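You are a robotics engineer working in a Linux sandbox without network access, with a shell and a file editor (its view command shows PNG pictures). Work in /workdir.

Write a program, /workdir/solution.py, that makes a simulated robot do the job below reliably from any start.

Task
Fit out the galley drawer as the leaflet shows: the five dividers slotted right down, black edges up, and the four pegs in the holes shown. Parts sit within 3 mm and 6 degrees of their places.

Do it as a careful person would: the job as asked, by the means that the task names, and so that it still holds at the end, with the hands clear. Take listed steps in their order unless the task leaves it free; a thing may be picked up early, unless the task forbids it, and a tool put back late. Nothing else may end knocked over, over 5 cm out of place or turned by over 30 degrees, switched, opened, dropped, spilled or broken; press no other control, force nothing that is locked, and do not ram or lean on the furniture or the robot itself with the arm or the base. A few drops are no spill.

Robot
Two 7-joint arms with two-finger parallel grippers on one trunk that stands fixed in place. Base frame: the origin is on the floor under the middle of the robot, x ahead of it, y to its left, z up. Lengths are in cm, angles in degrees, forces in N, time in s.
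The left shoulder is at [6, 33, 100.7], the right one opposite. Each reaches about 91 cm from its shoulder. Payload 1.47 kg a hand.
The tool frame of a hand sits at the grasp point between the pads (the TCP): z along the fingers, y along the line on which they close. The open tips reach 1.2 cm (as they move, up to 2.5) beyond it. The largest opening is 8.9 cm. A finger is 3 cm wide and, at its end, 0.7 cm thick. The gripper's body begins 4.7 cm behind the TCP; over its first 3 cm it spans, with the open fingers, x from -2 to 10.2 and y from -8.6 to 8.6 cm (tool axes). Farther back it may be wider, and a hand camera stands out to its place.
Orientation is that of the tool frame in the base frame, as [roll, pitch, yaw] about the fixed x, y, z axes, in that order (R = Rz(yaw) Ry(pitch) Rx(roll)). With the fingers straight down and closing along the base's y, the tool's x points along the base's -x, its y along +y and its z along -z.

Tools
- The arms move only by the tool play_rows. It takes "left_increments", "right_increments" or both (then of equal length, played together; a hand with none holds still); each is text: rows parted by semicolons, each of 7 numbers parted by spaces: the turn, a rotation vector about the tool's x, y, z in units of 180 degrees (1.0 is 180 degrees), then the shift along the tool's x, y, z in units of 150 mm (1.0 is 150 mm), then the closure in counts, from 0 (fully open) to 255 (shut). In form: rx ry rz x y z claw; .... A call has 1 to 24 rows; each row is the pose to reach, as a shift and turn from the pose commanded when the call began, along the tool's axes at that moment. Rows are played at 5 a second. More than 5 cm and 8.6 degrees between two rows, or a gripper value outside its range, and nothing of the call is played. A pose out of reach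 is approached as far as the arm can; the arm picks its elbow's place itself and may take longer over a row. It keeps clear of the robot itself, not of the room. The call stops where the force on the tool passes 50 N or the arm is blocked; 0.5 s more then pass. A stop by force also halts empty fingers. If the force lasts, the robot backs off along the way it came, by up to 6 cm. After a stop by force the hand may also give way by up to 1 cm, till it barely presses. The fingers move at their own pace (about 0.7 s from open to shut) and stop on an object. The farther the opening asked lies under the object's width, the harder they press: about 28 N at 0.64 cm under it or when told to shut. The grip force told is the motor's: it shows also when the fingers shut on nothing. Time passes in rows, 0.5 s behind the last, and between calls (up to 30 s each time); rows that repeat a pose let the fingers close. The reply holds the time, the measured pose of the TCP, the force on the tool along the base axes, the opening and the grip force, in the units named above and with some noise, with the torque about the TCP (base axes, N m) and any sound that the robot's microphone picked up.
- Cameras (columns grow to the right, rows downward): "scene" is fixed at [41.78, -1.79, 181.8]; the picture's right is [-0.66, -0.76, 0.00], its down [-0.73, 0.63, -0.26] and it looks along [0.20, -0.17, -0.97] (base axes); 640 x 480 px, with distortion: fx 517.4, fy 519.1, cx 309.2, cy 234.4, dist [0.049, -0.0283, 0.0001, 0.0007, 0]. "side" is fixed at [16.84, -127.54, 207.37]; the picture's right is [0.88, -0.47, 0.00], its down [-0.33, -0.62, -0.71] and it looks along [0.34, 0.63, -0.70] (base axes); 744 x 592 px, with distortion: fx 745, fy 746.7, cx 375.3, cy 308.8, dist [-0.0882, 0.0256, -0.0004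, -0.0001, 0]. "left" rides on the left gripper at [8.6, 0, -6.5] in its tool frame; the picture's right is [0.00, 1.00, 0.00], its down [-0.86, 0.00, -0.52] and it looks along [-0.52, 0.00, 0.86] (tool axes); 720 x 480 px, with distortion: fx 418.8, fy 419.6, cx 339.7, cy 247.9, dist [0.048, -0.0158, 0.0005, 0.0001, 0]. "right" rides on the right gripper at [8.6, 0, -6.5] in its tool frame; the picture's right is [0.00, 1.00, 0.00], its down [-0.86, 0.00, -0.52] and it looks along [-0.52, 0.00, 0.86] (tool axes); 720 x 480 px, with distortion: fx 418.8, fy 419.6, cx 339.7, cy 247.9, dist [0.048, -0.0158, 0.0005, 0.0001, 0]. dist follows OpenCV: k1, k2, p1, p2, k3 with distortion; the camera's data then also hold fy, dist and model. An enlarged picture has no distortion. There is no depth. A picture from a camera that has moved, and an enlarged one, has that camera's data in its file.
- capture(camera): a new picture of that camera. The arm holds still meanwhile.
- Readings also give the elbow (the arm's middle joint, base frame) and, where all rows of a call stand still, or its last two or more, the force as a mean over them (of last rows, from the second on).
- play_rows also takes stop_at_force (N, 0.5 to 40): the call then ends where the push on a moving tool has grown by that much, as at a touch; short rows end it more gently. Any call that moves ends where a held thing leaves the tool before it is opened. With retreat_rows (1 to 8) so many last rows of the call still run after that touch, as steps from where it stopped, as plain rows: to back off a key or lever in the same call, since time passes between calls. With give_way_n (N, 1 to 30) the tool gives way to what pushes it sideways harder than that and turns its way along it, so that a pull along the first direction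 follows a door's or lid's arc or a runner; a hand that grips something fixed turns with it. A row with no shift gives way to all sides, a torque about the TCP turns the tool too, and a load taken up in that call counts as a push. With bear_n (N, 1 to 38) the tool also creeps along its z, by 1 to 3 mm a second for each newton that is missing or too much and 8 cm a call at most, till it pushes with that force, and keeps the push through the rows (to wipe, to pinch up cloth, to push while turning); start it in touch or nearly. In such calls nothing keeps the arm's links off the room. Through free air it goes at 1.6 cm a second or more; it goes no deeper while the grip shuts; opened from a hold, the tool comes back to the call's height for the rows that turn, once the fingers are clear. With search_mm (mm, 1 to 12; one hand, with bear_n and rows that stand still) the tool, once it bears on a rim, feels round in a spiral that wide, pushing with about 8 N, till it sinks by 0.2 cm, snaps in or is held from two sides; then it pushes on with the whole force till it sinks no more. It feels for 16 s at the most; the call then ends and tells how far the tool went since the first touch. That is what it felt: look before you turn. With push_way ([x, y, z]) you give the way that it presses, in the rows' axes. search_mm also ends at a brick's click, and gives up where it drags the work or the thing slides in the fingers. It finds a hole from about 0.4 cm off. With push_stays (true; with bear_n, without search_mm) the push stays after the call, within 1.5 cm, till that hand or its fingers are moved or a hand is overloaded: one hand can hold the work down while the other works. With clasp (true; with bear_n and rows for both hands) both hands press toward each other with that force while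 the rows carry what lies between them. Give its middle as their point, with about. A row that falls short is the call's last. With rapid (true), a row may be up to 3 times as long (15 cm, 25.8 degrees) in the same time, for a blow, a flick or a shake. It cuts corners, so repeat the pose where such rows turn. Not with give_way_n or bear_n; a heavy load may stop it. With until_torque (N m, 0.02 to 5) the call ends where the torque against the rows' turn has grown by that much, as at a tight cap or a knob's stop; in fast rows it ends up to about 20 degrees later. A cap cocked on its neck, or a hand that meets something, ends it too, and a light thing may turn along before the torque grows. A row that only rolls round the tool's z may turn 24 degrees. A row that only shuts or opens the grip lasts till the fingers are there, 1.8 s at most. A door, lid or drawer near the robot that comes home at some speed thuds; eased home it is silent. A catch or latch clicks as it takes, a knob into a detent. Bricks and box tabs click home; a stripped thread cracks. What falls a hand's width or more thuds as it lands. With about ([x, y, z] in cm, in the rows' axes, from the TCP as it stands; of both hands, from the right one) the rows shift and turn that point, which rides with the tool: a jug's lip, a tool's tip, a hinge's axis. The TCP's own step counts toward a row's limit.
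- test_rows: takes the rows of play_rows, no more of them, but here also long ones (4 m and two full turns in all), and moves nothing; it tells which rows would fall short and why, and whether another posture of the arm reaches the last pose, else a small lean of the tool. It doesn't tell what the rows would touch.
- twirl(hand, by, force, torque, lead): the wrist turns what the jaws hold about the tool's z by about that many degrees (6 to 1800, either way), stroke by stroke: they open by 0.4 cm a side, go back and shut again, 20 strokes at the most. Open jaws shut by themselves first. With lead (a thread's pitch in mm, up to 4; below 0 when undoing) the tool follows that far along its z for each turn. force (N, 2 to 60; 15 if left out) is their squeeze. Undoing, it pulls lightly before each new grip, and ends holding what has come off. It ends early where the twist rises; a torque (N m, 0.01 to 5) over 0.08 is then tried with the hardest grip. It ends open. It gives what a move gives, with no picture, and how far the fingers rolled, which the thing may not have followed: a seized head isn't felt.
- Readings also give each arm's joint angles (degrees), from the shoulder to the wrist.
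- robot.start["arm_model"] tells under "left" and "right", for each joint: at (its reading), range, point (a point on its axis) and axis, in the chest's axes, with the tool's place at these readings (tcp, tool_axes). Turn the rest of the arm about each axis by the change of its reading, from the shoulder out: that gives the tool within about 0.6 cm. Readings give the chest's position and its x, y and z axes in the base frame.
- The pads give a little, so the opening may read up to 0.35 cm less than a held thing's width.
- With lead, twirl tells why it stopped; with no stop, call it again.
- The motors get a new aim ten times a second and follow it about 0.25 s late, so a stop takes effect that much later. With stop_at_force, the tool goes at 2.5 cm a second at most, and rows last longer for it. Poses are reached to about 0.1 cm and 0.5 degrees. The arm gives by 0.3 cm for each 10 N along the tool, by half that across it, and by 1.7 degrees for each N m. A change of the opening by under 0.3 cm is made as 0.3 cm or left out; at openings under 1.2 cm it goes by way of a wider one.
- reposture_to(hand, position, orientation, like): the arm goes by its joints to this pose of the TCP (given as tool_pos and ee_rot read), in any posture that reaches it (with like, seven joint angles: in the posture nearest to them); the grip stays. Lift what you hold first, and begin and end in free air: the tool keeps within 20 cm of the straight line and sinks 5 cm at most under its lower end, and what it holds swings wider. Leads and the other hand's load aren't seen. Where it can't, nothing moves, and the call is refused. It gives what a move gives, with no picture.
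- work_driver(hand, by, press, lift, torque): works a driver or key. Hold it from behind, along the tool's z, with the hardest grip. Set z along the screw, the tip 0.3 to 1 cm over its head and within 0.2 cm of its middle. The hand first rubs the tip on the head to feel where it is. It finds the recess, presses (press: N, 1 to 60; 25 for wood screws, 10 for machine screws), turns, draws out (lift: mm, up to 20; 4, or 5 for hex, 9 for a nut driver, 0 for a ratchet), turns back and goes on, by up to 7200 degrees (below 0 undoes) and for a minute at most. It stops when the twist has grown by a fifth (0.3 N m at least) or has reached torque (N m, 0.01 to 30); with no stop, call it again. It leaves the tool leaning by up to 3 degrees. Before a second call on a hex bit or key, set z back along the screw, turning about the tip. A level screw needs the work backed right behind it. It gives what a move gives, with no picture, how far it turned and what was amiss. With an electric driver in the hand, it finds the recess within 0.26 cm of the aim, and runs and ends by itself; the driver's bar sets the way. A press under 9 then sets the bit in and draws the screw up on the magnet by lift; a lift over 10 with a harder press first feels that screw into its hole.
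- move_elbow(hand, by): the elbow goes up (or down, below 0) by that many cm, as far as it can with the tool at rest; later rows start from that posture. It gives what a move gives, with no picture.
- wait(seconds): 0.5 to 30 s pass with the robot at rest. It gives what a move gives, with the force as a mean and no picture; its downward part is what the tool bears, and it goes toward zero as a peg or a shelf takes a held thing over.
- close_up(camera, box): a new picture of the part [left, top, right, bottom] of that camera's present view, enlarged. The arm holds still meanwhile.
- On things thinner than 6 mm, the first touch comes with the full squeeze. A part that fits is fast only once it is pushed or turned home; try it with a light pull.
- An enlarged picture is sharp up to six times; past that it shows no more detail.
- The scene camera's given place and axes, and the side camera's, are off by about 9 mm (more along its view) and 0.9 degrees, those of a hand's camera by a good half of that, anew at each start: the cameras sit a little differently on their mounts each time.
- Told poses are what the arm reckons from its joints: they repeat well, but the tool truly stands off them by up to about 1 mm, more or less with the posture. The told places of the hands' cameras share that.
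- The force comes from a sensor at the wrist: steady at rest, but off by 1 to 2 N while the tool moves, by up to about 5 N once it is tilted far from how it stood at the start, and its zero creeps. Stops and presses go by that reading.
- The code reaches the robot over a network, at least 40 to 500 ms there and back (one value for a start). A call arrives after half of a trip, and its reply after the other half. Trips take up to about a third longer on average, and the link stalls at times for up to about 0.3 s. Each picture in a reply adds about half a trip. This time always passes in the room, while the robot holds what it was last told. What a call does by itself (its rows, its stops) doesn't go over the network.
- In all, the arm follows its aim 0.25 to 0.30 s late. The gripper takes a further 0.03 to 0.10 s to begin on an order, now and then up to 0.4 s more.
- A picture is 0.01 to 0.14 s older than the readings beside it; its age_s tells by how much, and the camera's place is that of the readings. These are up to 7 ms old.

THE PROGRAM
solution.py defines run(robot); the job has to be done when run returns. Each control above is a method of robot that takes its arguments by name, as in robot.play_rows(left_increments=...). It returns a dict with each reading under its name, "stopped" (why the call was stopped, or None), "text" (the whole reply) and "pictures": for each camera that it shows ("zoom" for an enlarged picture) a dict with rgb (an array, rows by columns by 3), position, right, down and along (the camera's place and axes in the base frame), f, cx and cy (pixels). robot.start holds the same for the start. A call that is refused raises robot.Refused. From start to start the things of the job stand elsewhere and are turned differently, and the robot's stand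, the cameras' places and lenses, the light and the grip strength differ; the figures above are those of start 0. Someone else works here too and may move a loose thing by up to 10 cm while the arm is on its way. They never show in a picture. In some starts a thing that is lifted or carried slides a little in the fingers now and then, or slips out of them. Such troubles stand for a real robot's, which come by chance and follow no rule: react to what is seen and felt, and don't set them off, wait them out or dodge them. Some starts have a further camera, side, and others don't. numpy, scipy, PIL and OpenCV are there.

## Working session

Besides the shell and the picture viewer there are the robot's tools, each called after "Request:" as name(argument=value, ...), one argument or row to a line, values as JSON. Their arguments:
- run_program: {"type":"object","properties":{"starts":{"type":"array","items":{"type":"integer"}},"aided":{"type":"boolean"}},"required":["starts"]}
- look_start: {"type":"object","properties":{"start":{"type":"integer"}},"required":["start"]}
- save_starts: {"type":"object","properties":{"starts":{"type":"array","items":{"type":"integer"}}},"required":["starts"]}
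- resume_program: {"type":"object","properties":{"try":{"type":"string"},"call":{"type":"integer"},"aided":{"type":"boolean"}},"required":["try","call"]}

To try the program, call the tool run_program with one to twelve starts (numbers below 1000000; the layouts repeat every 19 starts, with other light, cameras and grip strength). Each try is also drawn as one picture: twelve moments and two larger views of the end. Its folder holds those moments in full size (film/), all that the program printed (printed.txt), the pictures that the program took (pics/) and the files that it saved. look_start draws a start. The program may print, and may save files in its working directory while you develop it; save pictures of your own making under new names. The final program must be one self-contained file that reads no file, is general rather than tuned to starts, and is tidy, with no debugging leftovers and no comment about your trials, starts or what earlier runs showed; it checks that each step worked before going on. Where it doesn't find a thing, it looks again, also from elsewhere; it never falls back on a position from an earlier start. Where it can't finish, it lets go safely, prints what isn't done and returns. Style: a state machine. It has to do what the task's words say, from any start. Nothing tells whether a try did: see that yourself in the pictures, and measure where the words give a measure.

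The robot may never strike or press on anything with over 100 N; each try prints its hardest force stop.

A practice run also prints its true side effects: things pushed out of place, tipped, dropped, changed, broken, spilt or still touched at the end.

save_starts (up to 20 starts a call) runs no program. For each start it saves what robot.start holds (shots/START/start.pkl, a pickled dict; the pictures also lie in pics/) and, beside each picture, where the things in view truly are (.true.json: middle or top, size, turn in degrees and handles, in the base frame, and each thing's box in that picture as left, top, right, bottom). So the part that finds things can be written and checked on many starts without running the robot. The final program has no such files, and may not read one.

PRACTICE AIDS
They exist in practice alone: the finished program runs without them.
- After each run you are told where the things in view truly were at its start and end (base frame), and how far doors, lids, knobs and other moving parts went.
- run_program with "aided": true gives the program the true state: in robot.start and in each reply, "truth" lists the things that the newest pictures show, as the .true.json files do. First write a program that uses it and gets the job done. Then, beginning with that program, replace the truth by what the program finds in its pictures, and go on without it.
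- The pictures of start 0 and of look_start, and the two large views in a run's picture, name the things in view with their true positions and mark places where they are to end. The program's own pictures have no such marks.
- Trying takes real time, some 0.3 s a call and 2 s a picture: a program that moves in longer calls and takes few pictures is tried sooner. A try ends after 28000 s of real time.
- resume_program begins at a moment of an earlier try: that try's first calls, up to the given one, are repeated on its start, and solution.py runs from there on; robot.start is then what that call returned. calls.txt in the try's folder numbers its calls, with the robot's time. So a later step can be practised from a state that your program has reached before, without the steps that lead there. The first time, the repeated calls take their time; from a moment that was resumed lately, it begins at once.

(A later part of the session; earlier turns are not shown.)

```bash
cd /workdir && cat mod/40_vision.py
```

```text
# --------------------------------------------------------------------------------------- vision

class Camera:
    """What is known of the error in a camera's told pose, as a twist in its own frame."""

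    def __init__(self, name):
        self.name = name
        self.tolerance = np.repeat((0.5, 0.5) if name in HANDS else (0.9, 0.8), 3)
        self.wobble = np.repeat((0.05, 0.08) if name in HANDS else (0.01, 0.01), 3)
        self.forget()

    def forget(self):
        self.offset, self.spread = np.zeros(6), np.diag(self.tolerance ** 2)


class View:
    """One picture, with the boxes of the robot as it stood."""

    STEPS = {"red": 0.12, "blue": 0.1, "warm": 0.05, "rust": 0.08, "light": 0.15}

    def __init__(self, camera, picture, robot_shape):
        self.camera, self.robot_shape = camera, robot_shape
        axes = np.column_stack([picture[key] for key in ("right", "down", "along")])
        self.told = pose(Rotation.from_matrix(axes).as_matrix(), picture["position"])
        self.slip = np.zeros(6)
        self.focal = np.array([picture["f"], picture.get("fy", picture["f"])])
        self.centre = np.array([picture["cx"], picture["cy"]]) - 0.5
        self.distortion = picture.get("dist", np.zeros(5))
        rgb = picture["rgb"].astype(np.float32)
        self.size = np.array(rgb.shape[1::-1])
        self.explained = np.zeros(rgb.shape[:2], np.uint8)
        red, green, blue = np.moveaxis(np.log(cv2.GaussianBlur(rgb, (0, 0), 0.7) + 10), 2, 0)
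        self.channels = {"red": rgb[..., 0] / 255, "blue": rgb[..., 2] / 255,
                         "light": np.log(rgb.mean(2) + 10), "warm": (red - blue) / 3,
                         "orange": red - 0.6 * green - 0.4 * blue,
                         "rust": (rgb[..., 0] - 1.2 * rgb[..., 1]) / 128}

    @property
    def frame(self):
        return self.told @ twist(self.camera.offset + self.slip)

    def project(self, points):
        """Pixels of points in the base frame; those behind the camera fall far outside."""
        local = apply(inverse(self.frame), points)
        x, y = np.moveaxis(local[..., :2] / np.maximum(local[..., 2:], 1e-3), -1, 0)
        k1, k2, p1, p2, k3 = self.distortion
        r = np.minimum(x * x + y * y, 1.5)
        gain = 1 + r * (k1 + r * (k2 + r * k3))
        bent = [x * gain + 2 * p1 * x * y + p2 * (r + 2 * x * x),
                y * gain + 2 * p2 * x * y + p1 * (r + 2 * y * y)]
        return np.where(local[..., 2:] > 1, np.stack(bent, -1) * self.focal + self.centre, -1e4)

    def fresh(self, pixels):
        """Which pixels are in the picture and not yet explained."""
        column, row = np.moveaxis(np.clip(pixels.round(), 0, self.size - 1).astype(int), -1, 0)
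        return ((pixels > 4) & (pixels < self.size - 5)).all(-1) & (self.explained[row, column] == 0)

    def shows(self, points, scenery):
        return (self.fresh(self.project(points))
                & ~(scenery + self.robot_shape).hide(self.frame[:3, 3], points))

    def cover(self, corners):
        """A mask of the pixels that boxes with these corners cover."""
        mask = np.zeros_like(self.explained)
        for pixels in self.project(corners):
            if abs(pixels).max() < 9000:
                cv2.fillConvexPoly(mask, cv2.convexHull(pixels.round().astype(np.int32)), 1)
        return mask

    def explain(self, things):
        """Marks the edges of known things, and all of the leaflet, as telling nothing new."""
        self.explained[:] = 0
        points = joined(things).edge_points(100)
        points = points[self.shows(points, joined(things))]
        radii = 1 + 0.22 * self.focal[0] / length(points - self.frame[:3, 3], axis=1)
        self.explained = self.cover(joined(t for t in things if type(t) is Leaflet).corners())
        for pixel, radius in zip(self.project(points).round().astype(int).tolist(), radii):
            cv2.circle(self.explained, pixel, round(radius), 1, -1)

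    def values(self, channel, pixels):
        return map_coordinates(self.channels[channel], [pixels[..., 1], pixels[..., 0]],
                               order=1, mode="nearest")

    def segments(self):
        """The straight edges in the picture, each as the rays through its ends."""
        grey = np.clip(np.exp(self.channels["light"]) - 10, 0, 255).astype(np.uint8)
        ends = cv2.createLineSegmentDetector().detect(grey)[0].reshape(-1, 2, 2)
        fresh = self.fresh(np.linspace(ends[:, 0], ends[:, 1], 9)).mean(0) > 0.5
        ends = ends[fresh & (length(ends[:, 0] - ends[:, 1], axis=1) > 18)]
        flat = cv2.undistortPoints((ends.reshape(-1, 1, 2) - self.centre) / self.focal, np.eye(3),
                                   np.array(self.distortion, float)).reshape(-1, 2, 2)
        return unit(np.insert(flat, 2, 1, axis=2) @ self.frame[:3, :3].T)

    def contrast(self, ends):
        """For lines in space, given by their ends: how plainly an edge runs along them, -1 to 2."""
        pixels = self.project(np.linspace(ends[..., 0, :], ends[..., 1, :], 10))
        across = 1.5 * unit(pixels[-1] - pixels[0])[..., ::-1] * (-1, 1)
        steps = self.values("light", pixels + across) - self.values("light", pixels - across)
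        fresh = self.fresh(pixels)
        return 3 * abs((np.tanh(steps / 0.12) * fresh).mean(0)) - fresh.mean(0)

    def visible_edges(self, thing, scenery):
        samples = thing.edges(apply(inverse(thing.pose), self.frame[:3, 3]))
        edges = Edges(*map(np.array, zip(*samples)))
        shown = self.shows(apply(thing.pose, edges.point), scenery)
        return Edges(*(field[shown] for field in edges))

    def support(self, edges, poses, width):
        """For each pose of a thing, a soft count of its edge samples that lie on a step."""
        sight = apply(inverse(poses[0]), self.frame[:3, 3]) - edges.point
        across = unit(np.cross(sight, edges.along))
        across *= (np.sign(dot(across, edges.rise))
                   * np.maximum(width, 1.2 * length(sight, axis=1) / self.focal[0]))[:, None]
        total = np.zeros(len(poses))
        for channel in set(edges.channel):
            i = edges.channel == channel
            high, low = (self.values(channel, self.project(apply(poses, edges.point[i] + way)))
                         for way in (across[i], -across[i]))
            steps = np.tanh((high - low) / self.STEPS[channel])
            total += (1.5 * abs(steps) - 0.5 if channel == "light" else steps).sum(1)
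        return total

    def find_edges(self, thing, scenery, reach):
        """Searches across each visible edge sample, `reach` cm to both sides, for its step."""
        local, along, rise, channels = self.visible_edges(thing, scenery)
        points = apply(thing.pose, local)
        pixels = self.project(points)
        along = unit(self.project(apply(thing.pose, local + 0.01 * along)) - pixels)
        across = along[:, ::-1] * (-1, 1)
        rising = self.project(apply(thing.pose, local + 0.01 * rise)) - pixels
        across *= np.sign(dot(across, rising))[:, None]
        scale = self.focal[0] / apply(inverse(self.frame), points)[:, 2]
        radius = np.maximum(reach * scale, 1.5)
        ticks = np.arange(-24, 25) * np.maximum(radius / 20, 0.4)[:, None]
        profiles = np.zeros(ticks.shape)
        for channel, aside in product(set(channels), (-1, 0, 1)):
            i = channels == channel
            spots = (pixels[i] + aside * along[i])[:, None] + ticks[i, :, None] * across[i, None]
            profiles[i] += self.values(channel, spots) / 3
        slope = gaussian_filter1d(profiles, 2, axis=1, order=1)
        slope[channels == "light"] = abs(slope[channels == "light"]) / 2
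        peaks = (slope[:, 1:-1] >= slope[:, :-2]) & (slope[:, 1:-1] > slope[:, 2:])
        worth = peaks * slope[:, 1:-1] * np.exp(-0.5 * (ticks[:, 1:-1] / radius[:, None]) ** 2)
        rows, best = np.arange(len(points)), worth.argmax(1) + 1
        before, top, after = (slope[rows, best + k] for k in (-1, 0, 1))
        fraction = 0.5 * (before - after) / np.minimum(before - 2 * top + after, -1e-9)
        miss = ticks[rows, best] + np.clip(fraction, -1, 1) * ticks[:, 25]
        found = (worth[rows, best - 1] > 0.002) & (top > 0.004)
        return Sighting(self, thing, len(points), local[found],
                        (pixels + miss[:, None] * across)[found], across[found],
                        np.hypot(0.35, 0.012 * scale[found]), radius[found])


class Sighting(namedtuple("Sighting", "view thing expected points pixels across noise radius")):
    """The edge points of one thing that were found in one view."""

    def errors(self):
        pixels = self.view.project(apply(self.thing.pose, self.points))
        return dot(pixels - self.pixels, self.across)

    def agreeing(self):
        return int((abs(self.errors()) < 2 * self.noise).sum())

    def slopes(self, pivot):
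        """How the errors change with a twist of the camera, and with one of the thing."""
        points, frame = apply(self.thing.pose, self.points), self.view.frame
        seen = apply(inverse(frame), points)
        pull = self.across * self.view.focal
        pull = np.c_[pull, -dot(pull, seen[:, :2]) / seen[:, 2]] / seen[:, 2:]
        push = pull @ frame[:3, :3].T @ pivot[:3, :3]
        return (-np.c_[pull, np.radians(np.cross(seen, pull))],
                np.c_[push, np.radians(np.cross(apply(inverse(pivot), points), push))])


def fit(views, freedoms, others=(), reach=0.8, calibrate=False):
    """Moves the things in `freedoms` till their edges agree with the views.

    `others` only hide edges. With `calibrate` the cameras' offsets are solved for as well.
    Returns for each thing the share of its visible edge samples that agree, and their count.
    """
    things = list(freedoms)
    cameras = list({view.camera.name: view.camera for view in views}.values()) * calibrate
    block = {key: slice(6 * k, 6 * k + 6) for k, key in enumerate(things + views + cameras)}
    starts = {thing: thing.pose for thing in things}
    state, prior = np.zeros(6 * len(block)), np.zeros((6 * len(block),) * 2)
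    for thing, (_, tolerance) in freedoms.items():
        prior[block[thing], block[thing]] = np.diag(tolerance ** -2.0)
    for view in views:
        spread = np.diag(view.camera.wobble ** 2) + view.camera.spread * (not calibrate)
        state[block[view]], prior[block[view], block[view]] = view.slip, inverse(spread)
    for camera in cameras:
        state[block[camera]] = camera.offset
        prior[block[camera], block[camera]] = np.diag(camera.tolerance ** -2.0)

    for radius in np.geomspace(reach, 0.06, 5):
        sightings = [view.find_edges(thing, thing.screens([*things, *others]), radius)
                     for view, thing in product(views, things)]
        for softness in (1, 0.6, 0.35, 0.2):
            normal, gradient = prior.copy(), prior @ state
            for seen in sightings:
                errors, slopes = seen.errors(), np.zeros((len(seen.points), len(state)))
                by_camera, slopes[:, block[seen.thing]] = seen.slopes(freedoms[seen.thing][0])
                for key in [seen.view] + [seen.view.camera] * calibrate:
                    slopes[:, block[key]] = by_camera
                limit = np.maximum(softness * seen.radius, seen.noise)
                weighted = slopes.T / seen.noise ** 2 / (1 + (errors / limit) ** 2) ** 2
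                normal += weighted @ slopes
                gradient += weighted @ errors
            state = state - np.linalg.solve(normal, gradient)
            for thing, (pivot, _) in freedoms.items():
                thing.pose = pivot @ twist(state[block[thing]]) @ inverse(pivot) @ starts[thing]
            for view in views:
                view.slip = state[block[view]]
            for camera in cameras:
                camera.offset = state[block[camera]]
    for camera in cameras:
        camera.spread = 4 * inverse(normal)[block[camera], block[camera]]
    agreement = {}
    for thing in things:
        mine = [seen for seen in sightings if seen.thing is thing]
        counts = np.array([(seen.agreeing(), seen.expected) for seen in mine])
        count, expected = counts.sum(0)
        agreement[thing] = Agreement(count / max(expected, 1), count,
                                     (counts[:, 0] > np.maximum(counts[:, 1] / 2, 5)).sum())
    return agreement


class Agreement(namedtuple("Agreement", "share count views")):
    """How many of a thing's visible edge samples lie on edges, and in how many views most do."""

    @property
    def good(self):
        return self.share > 0.55 and self.count >= 12

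    @property
    def worth(self):
        return self.count * (2 - 1 / max(self.share, 0.1))


def snap(views, thing, freedom, others=()):
    """Moves a thing, within its freedom, to where most of its edge samples lie on steps."""
    (pivot, tolerance), random = freedom, np.random.default_rng(0)
    edges = [view.visible_edges(thing, thing.screens(others)) for view in views]
    best = np.zeros((1, 6))
    for count, spread, width in ((1500, 1, 0.3), (400, 0.35, 0.25), (300, 0.12, 0.15)):
        trials = np.r_[best, best[random.integers(len(best), size=count)]
                       + random.normal(size=(count, 6)) * tolerance * spread]
        poses = pivot @ twist(trials) @ inverse(pivot) @ thing.pose
        scores = (sum(view.support(mine, poses, width) for view, mine in zip(views, edges))
                  - ((trials / tolerance) ** 2).sum(1))
        best = trials[np.argsort(-scores)[:10]]
    thing.pose = poses[scores.argmax()]


def measure(views, thing, others=(), reach=0.25):
    """Finds the pose of a thing that stands near where it is supposed to."""
    snap(views, thing, thing.freedom(), others)
    thing.agreement = fit(views, {thing: thing.freedom()}, others, reach)[thing]
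    return thing.agreement


class Scan:
    """Looks for patterns all over the table, in views laid onto level planes."""

    CELL = 0.3
    XS, YS = np.arange(46, 112, CELL), np.arange(-72, 72, CELL)

    def __init__(self, views, table, scenery):
        self.views, self.table, self.scenery, self.planes = views, table, scenery, {}

    def cue(self, name, height):
        """How dark, pale or orange each cell is against its surroundings, from 0 to 1."""
        if (name, height) not in self.planes:
            grid = np.stack(np.meshgrid(self.XS, self.YS, [self.table + height], indexing="ij"), -1)
            total, count = 0, 0
            for view in self.views:
                pixels = view.project(grid[:, :, 0]).astype(np.float32)
                boxes = (self.scenery + view.robot_shape).corners()
                higher = boxes[boxes[..., 2].max(1) > self.table + height + 0.1]
                shown = cv2.remap(1 - view.cover(higher), pixels, None, cv2.INTER_NEAREST)
                channel = view.channels[{"dark": "light", "pale": "warm", "orange": "orange"}[name]]
                plane = cv2.remap(channel, pixels, None, cv2.INTER_LINEAR,
                                  borderMode=cv2.BORDER_REPLICATE)
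                wood = np.percentile(plane[shown > 0], 70) if shown.any() else 1
                if name == "dark":
                    plane = cv2.morphologyEx(plane, cv2.MORPH_BLACKHAT, np.ones((9, 9))) / 0.9
                elif name == "pale":
                    plane = (wood - plane) / 0.15
                else:
                    plane = cv2.morphologyEx(np.maximum(plane, wood), cv2.MORPH_TOPHAT,
                                             np.ones((15, 15))) / 0.13
                total, count = total + np.clip(plane, 0, 1) * shown, count + shown
            self.planes[name, height] = (total / np.maximum(count, min(2, len(self.views)))).astype(np.float32)
        return self.planes[name, height]

    def candidates(self, kind, stances, most, least=0.3):
        """The likeliest places for a kind of thing, the best first."""
        shape, border, options = (len(self.XS), len(self.YS)), 90, []
        best, which = np.full(shape, -1, np.float32), np.zeros(shape, int)
        for stance in stances:
            planes = {(cue, z): np.pad(self.cue(cue, z), border)
                      for _, _, z, cue, _ in stance.marks}
            for turn in spin(Z, stance.turns):
                score = np.zeros(shape, np.float32)
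                for x, y, z, cue, weight in stance.marks:
                    i, j = (turn[:2, :2] @ (x, y) / self.CELL).round().astype(int) + border
                    score += weight * planes[cue, z][i:i + shape[0], j:j + shape[1]]
                which[score > best] = len(options)
                best = np.maximum(best, score)
                options.append((pose(turn) @ stance.rest, stance.play))
        best = cv2.GaussianBlur(best, (0, 0), 0.6)
        found = []
        peaks = np.argwhere((best > least) & (best == cv2.dilate(best, np.ones((7, 7)))))
        for i, j in sorted(peaks, key=lambda cell: -best[tuple(cell)]):
            rest, play = options[which[i, j]]
            thing = kind(shifted(rest, (self.XS[i], self.YS[j], self.table)), play)
            if all(length(thing.position - other.position) > 1.5 for other in found):
                found.append(thing)
            if len(found) == most:
                break
        return found


def lines_in_space(views, table, scenery, most=24):
    """The ends of straight edges above the table that several views show and nothing known has."""
    rays, found = [view.segments() for view in views], []
    for (mine, view), (theirs, other) in permutations(zip(rays, views), 2):
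        eye, apart = view.frame[:3, 3], other.frame[:3, 3] - view.frame[:3, 3]
        normals = unit(np.cross(theirs[:, 0], theirs[:, 1]))
        depths = (normals @ apart) / (mine @ normals.T + 1e-9)
        heights = eye[2] + depths * mine[..., 2:] - table
        i, j = np.nonzero(((heights > 0.3) & (heights < 12) & (depths > 0)).all(1))
        ends = eye + depths[i, :, j, None] * mine[i]
        span = length(ends[:, 1] - ends[:, 0], axis=1)
        middle = ends.mean(1) - other.frame[:3, 3]
        seen = (angle_between(theirs[j], middle[:, None]).max(1)
                < angle_between(theirs[j, 0], theirs[j, 1]))
        found.append(ends[seen & (span > 4) & (span < 24) & (abs(np.diff(ends[..., 2])[:, 0]) < 0.6 * span)])
    ends = np.concatenate(found)
    ends = ends[(abs(ends.mean(1)[:, :2] - (78, 0)) < (30, 70)).all(1)]
    scores = sum(view.contrast(ends) for view in views) * np.sqrt(length(ends[:, 1] - ends[:, 0], axis=1))
    ends = ends[np.argsort(-scores)[:4000]]
    points = np.linspace(ends[:, 0], ends[:, 1], 5).reshape(-1, 3)
    gaps = Boxes.spanning(np.zeros(6)).gaps(scenery, pose(position=points), 1.0).reshape(5, -1)
    ends, lines = ends[np.median(gaps, axis=0) > 0.25], []
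    while len(ends) and len(lines) < most:
        lines.append(ends[0])
        off = length(np.cross(ends - ends[0, 0], unit(ends[0, 1] - ends[0, 0])), axis=2)
        ends = ends[off.max(1) > 0.7]
    return lines


def fallen_dividers(kinds, views, table, scenery, most=8):
    """The likeliest poses of dividers that lie anyhow, built on lines that may be long edges."""
    trials = []
    for ends in lines_in_space(views, table, scenery):
        along, span = unit(ends[1] - ends[0]), length(ends[1] - ends[0])
        widths = spin(along, np.arange(0, 360, 3)) @ frame_along(along)[:, 0]
        widths = widths[ends.mean(0)[2] + 5 * widths[:, 2] > table]
        scores = sum(view.contrast(ends + 4.95 * widths[:, None]) for view in views)
        peaks = np.flatnonzero((scores >= np.roll(scores, 1)) & (scores >= np.roll(scores, -1)))
        for width, kind, up, way in product(widths[peaks[np.argsort(-scores[peaks])[:3]]], kinds,
                                            (1, -1), (1, -1)):
            axes = frame_along(up * width, way * along)
            slack = max(kind.HALF_LENGTH - span / 2, 0) + 0.4
            if way > 0 or len(kind.alike) == 1:
                thing = kind(pose(axes, ends.mean(0) + 2.5 * width - 0.3 * axes[:, 1] * np.sign(axes[2, 1])),
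                             kind.LOOSE_PLAY)
                poses = thing.pose @ pose(position=np.arange(-slack, slack, 0.3)[:, None] * X)
                support = sum(view.support(view.visible_edges(thing, scenery), poses, 0.2) for view in views)
                thing.pose = poses[support.argmax()]
                trials.append((support.max(), thing))
    return [thing for _, thing in sorted(trials, key=lambda trial: -trial[0])[:most]]


def confirm(candidates, views, known=(), reaches=(0.25,)):
    """Those candidates that the views bear out, measured and apart; the surest first."""
    def set_slips(slips):
        for view, slip in zip(views, slips):
            view.slip = slip

    def same(thing, other):
        crossing = isinstance(thing, Divider) and abs(dot(thing.pose[:3, 0], other.pose[:3, 0])) < 0.8
        return thing.boxes().gap(other.boxes()) < -0.25 and not crossing

    trials, found = [], []
    for candidate, reach in product(candidates, reaches):
        for frame in candidate.look_alikes():
            set_slips(np.zeros((len(views), 6)))
            thing = type(candidate)(frame, candidate.play)
            measure(views, thing, known, reach)
            trials.append((thing, [view.slip for view in views]))
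    set_slips(np.zeros((len(views), 6)))
    for thing, slips in sorted(trials, key=lambda trial: -trial[0].agreement.worth):
        rivals = found + [other for other in known if isinstance(other, Part)]
        if thing.agreement.good and not any(same(thing, other) for other in rivals):
            if not found:
                set_slips(slips)
            found.append(thing)
    return found


def search(kind, views, table, known=(), tries=3, reaches=(0.45, 0.8, 1.4)):
    """A large thing, wherever the views show it, or None."""
    candidates = Scan(views, table, joined(known)).candidates(kind, kind.stances, tries)
    return next(iter(confirm(candidates, views, known, reaches)), None)


def find_missing(views, table, known, hints):
    """The parts that are not among the known things: first as they usually stand, then anyhow."""
    things = list(known)
    for usual, family in product((True, False, False), ((Cross, Comb), (Peg,))):
        kinds = [kind for kind in family if sum(type(thing) is kind for thing in things) < kind.COUNT]
        for view in views if kinds else ():
            view.explain(things)
        scan = Scan(views, table, joined(things))
        candidates = [part for part in hints if type(part) in kinds]
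        for kind in kinds:
            candidates += scan.candidates(kind, kind.stances, 8)
        if Peg in kinds and not usual:
            candidates += scan.candidates(Peg, Peg.tumbles, 8)
        elif kinds and not usual:
            candidates += fallen_dividers(kinds, views, table, joined(things))
        for part in confirm(candidates, views, things):
            if (part.agreement.views > 1 and part.agreement.share > (0.7 if usual else 0.6)
                    and sum(type(thing) is type(part) for thing in things) < part.COUNT):
                things.append(part)
    return things[len(known):]


def read_peg_holes(view, leaflet):
    """The holes that hold pegs in the leaflet's drawing from above, or None if it isn't clear."""
    def warmth(spots, shift):
        x, y = np.moveaxis(np.array(spots, float) * 0.341 + shift, -1, 0)
        points = apply(leaflet.pose @ Leaflet.SHEET, np.stack([0 * x, -13.56 - x, 7.0 + y], -1))
        return view.values("warm", view.project(points))

    holes = np.array(Drawer.HOLES)
    walls = [(-16.6, y) for y in range(-9, 10, 2)] + [(x, 11.4) for x in range(-15, -4)]
    floor = list(product((-15.2, -11.75, -8.25, -4.8), (-9.8, -6, -2, 2, 6, 9.8)))
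    shift = max(product(np.arange(-1, 1, 0.04), repeat=2), key=lambda shift: (
        warmth(holes, shift).mean() + warmth(walls, shift).mean() - 2 * warmth(floor, shift).mean()))
    filled = warmth(holes[:, None] + 0.75 * ring(12)[:, :2], shift).mean(1)
    order = np.argsort(-filled)
    if filled[order[3]] - filled[order[4]] < max(0.04, filled[order[4]] - filled[order[-1]]):
        return None
    return sorted((Drawer.HOLES[k] for k in order[:4]), key=lambda hole: (-hole[1], hole[0]))
```

```bash
cd /workdir && cat mod/50_planner.py
```

```text
# ------------------------------------------------------------------------------------- planning

LIFT = 7.2          # height from which parts go in, and to which they are lifted
PICK_PLAY = 2.0     # how much wider than a part the fingers are when they come for it
SEAT_PLAY = 1.0     # and when they let go of it in the drawer
HANDOVER_COST = 5.0

# The tool's pose in the part's frame, the pose from which it comes in, and the width gripped.
Grasp = namedtuple("Grasp", "tool back width cost")
# A grasp of a part at some place: the part's pose there and the posture at the grasp.
Access = namedtuple("Access", "cost grasp frame joints")
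Plan = namedtuple("Plan", "cost part seat hand access")


def cheapest(plans):
    return min(filter(None, plans), key=lambda plan: plan.cost, default=None)


def make_grasp(kind, tool, width, cost):
    """Adds the way in that is clearest of the part; None if the hand does not fit on it."""
    hand = hand_shape(width + PICK_PLAY)
    if hand.gaps(kind.shape, tool[None])[0] < 0.3:
        return None
    backs = tool @ pose(position=[(0, 0, -7), (4.5, 0, -6), (-4.5, 0, -6)])
    slim = hand_shape(0.0).gaps(kind.shape, backs, enough=2.2)
    return Grasp(tool, backs[slim.argmax()], width, cost)


@cache
def grasps(kind):
    """The ways to hold a kind of thing."""
    found = []

    def add(axes, contact, inset, width, cost):
        tool = pose(axes, contact - (tip_depth(width) - inset) * axes[:, 2])
        found.append(make_grasp(kind, tool, width, cost))

    if kind is Peg:
        for tilt, roll, z in product((0, 20, 35, 50, 65, 80, 100, 120, 140, 160), (0, 180),
                                     (-1.6, -0.6, 0.6, 1.5, 2.4)):
            add(tool_axes(0, tilt, roll), z * Z, 1.1, kind.THICKNESS, 0.1 * abs(z - 1.5))
        # A lying peg leaves room for the fingertips to pass its axis by only a little.
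        for tilt, roll, z in product((45, 60, 75, 90, 105, 120, 135), (0, 180), (-1.4, 0.4, 2.1)):
            axes = tool_axes(0, tilt, roll)
            lead = 1.5 * np.sign(np.round(axes[0, 0], 6)) * axes[:, 0]
            corner = np.array([0.68, 0, z + 0.7 * lead[2] * (tilt != 90)])
            add(axes, corner - lead, 0, kind.THICKNESS, 1.5 + abs(tilt - 90) / 30)
    elif kind is Drawer:
        walls = [(0, (x, -12.15, 5.2), 2.7) for x in range(-13, 14, 2) if abs(x) > 4]
        walls += [(90, (x, y, 5.2), 1.2) for x in (-16.6, 16.6) for y in range(-8, 9, 2)]
        for (heading, contact, width), tilt, roll in product(walls, (-35, -18, 0, 18, 35), (0, 180)):
            add(tool_axes(heading, tilt, roll), contact, 1.2, width, (tilt / 50) ** 2)
    else:
        for tilt, roll, x in product((-70, -58, -45, -32, -18, 0, 18, 32, 45, 58, 70), (0, 180),
                                     np.arange(-8.4, 8.5, 1.2)):
            sine, cosine = abs(np.sin(np.radians(tilt))), np.cos(np.radians(tilt))
            depth = min(2.3, 2.9 - 1.5 * sine)
            inset = min(depth / 2 / cosine, 1.8)
            add(tool_axes(0, tilt, roll), (x, 0, 2.5 - depth + inset * cosine), inset,
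                kind.THICKNESS, (x / 5) ** 2 + (tilt / 70) ** 2)
    return [grasp for grasp in found if grasp]


@cache
def seat_tools(seat):
    """Tool poses in the drawer's frame, by turn and grasp, and which of them have room there."""
    options = grasps(seat.kind)
    tools = (seat.frame @ seat.kind.alike)[:, None] @ np.array([grasp.tool for grasp in options])
    around = sum((other.kind.shape.at(other.frame) for other in divider_seats()
                  if other.kind is not seat.kind and seat.kind is not Cross), Drawer.shape)
    gaps = hand_shape(seat.kind.THICKNESS, SEAT_PLAY).gaps(around, tools.reshape(-1, 4, 4), 1.0)
    return tools, gaps.reshape(tools.shape[:2]) > 0.35


def reach_cost(arm, tools):
    """Low where the hand points away from its shoulder, camera up, with reach to spare."""
    outward = unit((tools[..., :3, 3] - arm.shoulder) * (1, 1, 0))
    camera, fingers = tools[..., :3, 0], tools[..., :3, 2]
    ahead = unit((camera + fingers) * (1, 1, 0))
    slack = arm.slack(tools)
    cost = (0.7 * (1 - dot(ahead, outward)) + 3 * np.maximum(-camera[..., 2], 0)
            + 4 * np.maximum(fingers[..., 2] + 0.3, 0) + 3 / np.maximum(slack + 0.5, 1))
    return np.where(slack > 0.6, cost, np.inf)


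class World:
    """All that is known to stand on the table."""

    def __init__(self):
        self.table = 74.0
        self.drawer = self.leaflet = None
        self.boards, self.parts = [], []

    def things(self, *without):
        return [thing for thing in [self.drawer, self.leaflet, *self.boards, *self.parts]
                if thing and thing not in without]

    def obstacles(self, *without):
        shape = Boxes.spanning((47, 140, -100, 100, 0, self.table)) + joined(self.things(*without))
        if not self.leaflet:
            shape += Boxes.spanning((52, 140, -100, 100, 0, self.table + 9),
                                    (78, 140, -60, 60, 0, self.table + 28))
        return shape

    def put_drawer(self, frame):
        """Notes the drawer's pose, and with it that of the parts in it."""
        self.drawer.pose = frame
        for part in self.parts:
            if part.seat:
                part.pose = self.drawer.pose @ part.seat.frame


class Planner:
    """Chooses grasps, postures and ways that keep clear of everything."""

    def __init__(self, world, hands):
        self.world, self.hands = world, hands

    def other(self, hand):
        return self.hands[OTHER[hand.name]]

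    @staticmethod
    def posture(hand, tool, obstacles, near=None):
        for joints in hand.arm.postures(tool, near)[:90:6]:
            if hand.arm.shape(joints).gap(obstacles, 0.5) > 0:
                return joints
        return None

    def rest(self, hand):
        """A posture beside the table, out of the cameras' way."""
        tool = pose(tool_axes(0, 10), (35, 43 * SIDE[hand.name], self.world.table + 27))
        return hand.arm.postures(tool)[0]

    def accesses(self, hand, part, frame, play, options=None, margin=0.3):
        """The grasps by which a hand can take a part from `frame` or put it there, best first."""
        options = options or grasps(type(part))
        obstacles = self.world.obstacles(part)
        frames = frame @ part.alike
        tools, backs = (frames[:, None] @ np.array([grasp[k] for grasp in options]) for k in (0, 1))
        way = [tools, (2 * tools + backs) / 3, backs, shifted(tools, LIFT / 3 * Z),
               shifted(tools, LIFT * Z)]
        costs = np.max([reach_cost(hand.arm, poses) for poses in way], 0)
        gaps = np.full(costs.shape, 1.5)
        widths = np.array([grasp.width for grasp in options])
        for poses, width in product(way, set(widths)):
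            open_ = np.isfinite(costs) & (gaps > margin) & (widths == width)
            gaps[open_] = np.minimum(gaps[open_],
                                     hand_shape(width, play).gaps(obstacles, poses[open_], 1.5))
        costs = np.where(gaps > margin, costs + 0.5 / np.maximum(gaps, 0.1), np.inf)
        found = []
        for n, grasp in enumerate(options):
            for k in np.argsort(costs[:, n])[:min(3, np.isfinite(costs[:, n]).sum())]:
                joints = self.posture(hand, tools[k, n], obstacles)
                if joints is not None:
                    found.append(Access(costs[k, n] + grasp.cost, grasp, frames[k], joints))
                    break
        return sorted(found, key=lambda access: access.cost)

    def seatings(self, hand, part, seat, options=None, margin=0.3):
        frame = self.world.drawer.pose @ seat.frame
        return self.accesses(hand, part, frame, SEAT_PLAY, options, margin)

    @staticmethod
    def partners(part, mine, theirs):
        """Those of the (cost, grasp) pairs `theirs` that leave room for my grasp, best first."""
        turns = part.alike[::max(1, len(part.alike) // 12)]
        options = [(cost, Grasp(turn @ grasp.tool, turn @ grasp.back, grasp.width, grasp.cost))
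                   for (cost, grasp), turn in product(theirs, turns)]
        wrists = np.array([grasp.tool for _, grasp in options]) - mine.tool
        gaps = np.minimum(length(wrists @ (0, 0, -25, 1), axis=1) / 4 - 6.4, 1.5)
        widths = np.array([grasp.width for _, grasp in options])
        for (a, b), width in product(((0, 0), (0, 1), (1, 0)), set(widths)):
            open_ = np.flatnonzero((gaps > 0.4) & (widths == width))
            poses = np.array([options[n][1][b] for n in open_]).reshape(-1, 4, 4)
            gaps[open_] = np.minimum(gaps[open_], hand_shape(width, PICK_PLAY).gaps(
                hand_shape(mine.width, PICK_PLAY).at(mine[a]), poses, 1.5))
        return sorted(((cost + 0.7 / gap, grasp) for (cost, grasp), gap in zip(options, gaps)
                       if gap > 0.4), key=lambda option: option[0])

    def pickup(self, part, frame, seat, handover=True):
        """The hand and grasp with which a part at `frame` gets to a seat most easily, or None."""
        picks = {name: self.accesses(hand, part, frame, PICK_PLAY)
                 for name, hand in self.hands.items()}
        places = {name: [(access.cost, access.grasp) for access in self.seatings(hand, part, seat)]
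                  for name, hand in self.hands.items()}
        plans = [Plan(pick.cost + cost - grasp.cost, part, seat, hand, pick)
                 for name, hand in self.hands.items()
                 for pick, (cost, grasp) in product(picks[name], places[name]) if grasp is pick.grasp]
        for name, hand in self.hands.items():
            theirs = places[OTHER[name]]
            for pick in picks[name] if theirs and handover else ():
                if plans and pick.cost + HANDOVER_COST + theirs[0][0] > cheapest(plans).cost:
                    break
                plans += [Plan(pick.cost + HANDOVER_COST + cost, part, seat, hand, pick)
                          for cost, _ in self.partners(part, pick.grasp, theirs[:40])[:1]]
        return cheapest(plans)

    def pickup_by_stage(self, peg, seat, spare_seats):
        """A plan that leaves a peg in a spare hole from which the other hand can take it on."""
        plans = []
        for stage in spare_seats:
            first = self.pickup(peg, peg.pose, stage, handover=False)
            second = first and self.pickup(peg, self.world.drawer.pose @ stage.frame, seat, False)
            if second:
                plans.append(first._replace(cost=first.cost + second.cost))
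        return cheapest(plans)

    def handy_drawer_poses(self, home, jobs):
        """Poses near `home` that bring the (part, seat) jobs into better reach, the best first."""
        drawer = self.world.drawer
        moves = np.array(list(product((0, -2, -3.5, -5, -6.5, -8), range(-4, 5, 2), range(-14, 15, 7))))
        frames = pose(spin(Z, moves[:, 2]) @ home[:3, :3], home[:3, 3] + moves * (1, 1, 0))
        frames = np.concatenate([drawer.pose[None], frames])
        costs = np.r_[0, 4 + 0.3 * length(moves[:, :2], axis=1) + 0.12 * abs(moves[:, 2])]
        for part, seat in jobs:
            options = grasps(seat.kind)
            tools, free = seat_tools(seat)
            sources = (part.pose @ part.alike)[:, None] @ np.array([grasp.tool for grasp in options])
            picks, places = [], []
            for hand in self.hands.values():
                picks.append(reach_cost(hand.arm, sources).min(0) + [grasp.cost for grasp in options])
                place = np.full((len(frames),) + free.shape, np.inf)
                place[:, free] = reach_cost(hand.arm, frames[:, None] @ tools[free])
                places.append(place.min(1))
            direct = (np.array(picks)[:, None] + places).min((0, 2))
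            passed = HANDOVER_COST + min(np.min(picks), 10) + np.min(places, (0, 2))
            costs += np.minimum(np.minimum(direct, passed), 40)
        return [frames[k] for k in np.argsort(costs) if costs[k] < costs[0]]

    def drawer_move(self, goal):
        """The hand and grasp with which the drawer can be slid to `goal` untouched, or None."""
        drawer, world = self.world.drawer, self.world
        start, motion = drawer.pose, untwist(inverse(drawer.pose) @ goal)
        way = np.array([start @ twist(motion * share) for share in np.linspace(0, 1, 6)])
        for thing in world.things(drawer, *(part for part in world.parts if part.seat)):
            gaps = drawer.shape.gaps(thing.boxes(), way, 5.0)
            if gaps.min() < min(gaps[0] - 0.2, 4.5 if isinstance(thing, Part) else 0.4):
                return None
        plans = []
        for hand in self.hands.values():
            starts = self.accesses(hand, drawer, start, PICK_PLAY)
            world.put_drawer(goal)
            ends = self.accesses(hand, drawer, goal, PICK_PLAY)
            world.put_drawer(start)
            for first, last in product(starts, ends):
                if first.grasp is last.grasp:
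                    # Sliding friction has a line of action; a grip on it need bear no torque.
                    torque = (np.cross(first.grasp.tool[:3, 3], motion[:3])[2]
                              - 14 ** 2 * np.radians(motion[5]))
                    cost = first.cost + last.cost + 0.5 * abs(torque) / (length(motion[:3]) + 1)
                    plans.append(Plan(cost, drawer, None, hand, first))
        return cheapest(plans)

    def meeting(self, giver, part, mine, theirs):
        """Postures in which the giver offers a part and the other hand stands ready, or None."""
        taker, obstacles = self.other(giver), self.world.obstacles(part)
        axes = tool_axes(*np.array(list(product(range(-180, 180, 20), range(0, 101, 20),
                                                range(-180, 180, 30)))).T)
        spots = np.array(list(product((62, 68), (-8, 0, 8), self.world.table + np.array([17, 23]))))
        frames = pose((axes @ mine.tool[:3, :3].T)[:, None], spots).reshape(-1, 4, 4)
        costs = (reach_cost(giver.arm, frames @ mine.tool) + 0.05 * frames[:, 2, 3]
                 + reach_cost(taker.arm, frames @ theirs.tool))
        frames = frames[np.argsort(costs)[:min(600, np.isfinite(costs).sum())]]
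        shape = part.shape
        for grasp, k in product((mine, theirs), (0, 1)):
            shape += hand_shape(grasp.width, PICK_PLAY).at(grasp[k])
        for frame in frames[shape.gaps(obstacles, frames) > 2.5][:40]:
            offer = self.posture(giver, frame @ mine.tool,
                                 obstacles + hand_shape(theirs.width).at(frame @ theirs.back))
            if offer is not None:
                ready = self.posture(taker, frame @ theirs.back, obstacles + giver.arm.shape(offer)
                                     + hand_shape(mine.width).at(frame @ mine.back))
                if ready is not None and len(taker.arm.postures(frame @ theirs.tool)):
                    return offer, ready
        return None

    def viewpoints(self, hand, points, heading, tilt, distance):
        """Postures from which a hand's camera sees the points about as wished, best first."""
        ways = np.array(list(product(range(-180, 180, 15), range(-20, 61, 10), (0.8, 1, 1.2, 1.45))))
        axes = tool_axes(ways[:, 0], ways[:, 1] + 31) @ CAMERA_MOUNT[:3, :3]
        eyes = np.mean(points, 0) - distance * ways[:, 2:] * axes[:, :, 2]
        tools = pose(axes, eyes) @ inverse(CAMERA_MOUNT)
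        costs = (reach_cost(hand.arm, tools) * 0.5 + ((ways[:, 1] - tilt) / 25) ** 2
                 + (((ways[:, 0] - heading + 180) % 360 - 180) / 50) ** 2 + 4 * abs(ways[:, 2] - 1))
        order = np.argsort(costs)[:min(300, np.isfinite(costs).sum())]
        other = self.other(hand)
        obstacles = self.world.obstacles() + other.boxes()
        order = order[hand_shape(hand.opening).gaps(obstacles, tools[order], 4.0) > 3.5]
        screens = joined(self.world.things(other.part)) + other.boxes()
        hidden = [screens.hide(eyes[k], points).mean() for k in order]
        for k in order[np.argsort(costs[order] + 8 * np.array(hidden))]:
            joints = self.posture(hand, tools[k], obstacles, hand.joints)
            if joints is not None:
                yield joints

    @staticmethod
    def passable(hand, start, end, obstacles):
        """Whether the straight move of the joints is clear, with what the hand holds."""
        steps = np.linspace(start, end, int(abs(end - start).max() / 2.5) + 3)
        tools = hand.arm.tool(steps)
        path, edge = tools[:, :3, 3], 58 if hand.part else 28
        if path[:, 0].min() < min(path[[0, -1], 0].min() - 1, edge):
            return False
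        gaps = hand.shape().gaps(obstacles, tools)
        gone, to_go = (length(path - path[k], axis=1) for k in (0, -1))
        needed = np.minimum(2.0, np.minimum(gaps[0] + 0.1 * gone, gaps[-1] + 0.1 * to_go) - 0.15)
        if (gaps < needed).any():
            return False
        for joints, tool in zip(steps[3:-3:4], tools[3:-3:4]):
            load = hand.part.shape.at(tool @ hand.hold) if hand.part else Boxes()
            if hand.arm.shape(joints).gap(obstacles + load, 0.5) < -0.5:
                return False
        return True

    def route(self, hand, goal):
        """Postures that lead to the goal without touching anything, or None."""
        obstacles = self.world.obstacles(hand.part) + self.other(hand).boxes()
        known, random = {}, np.random.default_rng(0)

        def clear(a, b):
            key = (*a, *b)
            if key not in known:
                known[key] = self.passable(hand, a, b, obstacles)
            return known[key]

        def free(joints):
            return (joints is not None and hand.arm.shape(joints).gap(obstacles) > 0
                    and hand.shape().at(hand.arm.tool(joints)).gap(obstacles) > 1.5
                    and (not hand.part or hand.arm.tool(joints)[0, 3] > 55))

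        def exits(end):
            """Ways out of an end of the route: none, or by a posture higher up or farther back."""
            tool = hand.arm.tool(end)
            inward = unit((hand.arm.shoulder - tool[:3, 3]) * (1, 1, 0))
            shifts = [5 * Z + inward, 11 * Z + 5 * inward, 18 * Z + 10 * inward, -8 * tool[:3, 2]]
            postures = [self.posture(hand, shifted(tool, by), obstacles, end) for by in shifts]
            return [[]] + [[joints] for joints in postures if free(joints) and clear(end, joints)]

        def middles():
            """No posture half way, then high ones over the table, then any."""
            yield []
            half = (hand.joints + goal) / 2
            tool = hand.arm.tool(half)
            spot = (60, tool[1, 3] / 2 + 12 * SIDE[hand.name], self.world.table + 32)
            upright = tool_axes(angle_about(Z, X, tool[:3, 0] + tool[:3, 2]), 10)
            for axes in (tool[:3, :3], upright):
                yield [self.posture(hand, pose(axes, spot), obstacles, half)]
            yield [self.rest(hand)]
            for _ in range(60):
                yield [np.clip(half + random.normal(size=7) * 25, *(hand.arm.range + (10, -10)).T)]

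        if clear(hand.joints, goal):
            return [goal]
        pairs = sorted(product(enumerate(exits(hand.joints)), enumerate(exits(goal))),
                       key=lambda pair: pair[0][0] + pair[1][0])
        for middle in (middle for middle in middles() if all(map(free, middle))):
            for (_, first), (_, last) in pairs:
                way = (first or [hand.joints]) + middle + (last or [goal])
                if all(map(clear, way, way[1:])):
                    return first + middle + last + [goal]
        return None
```

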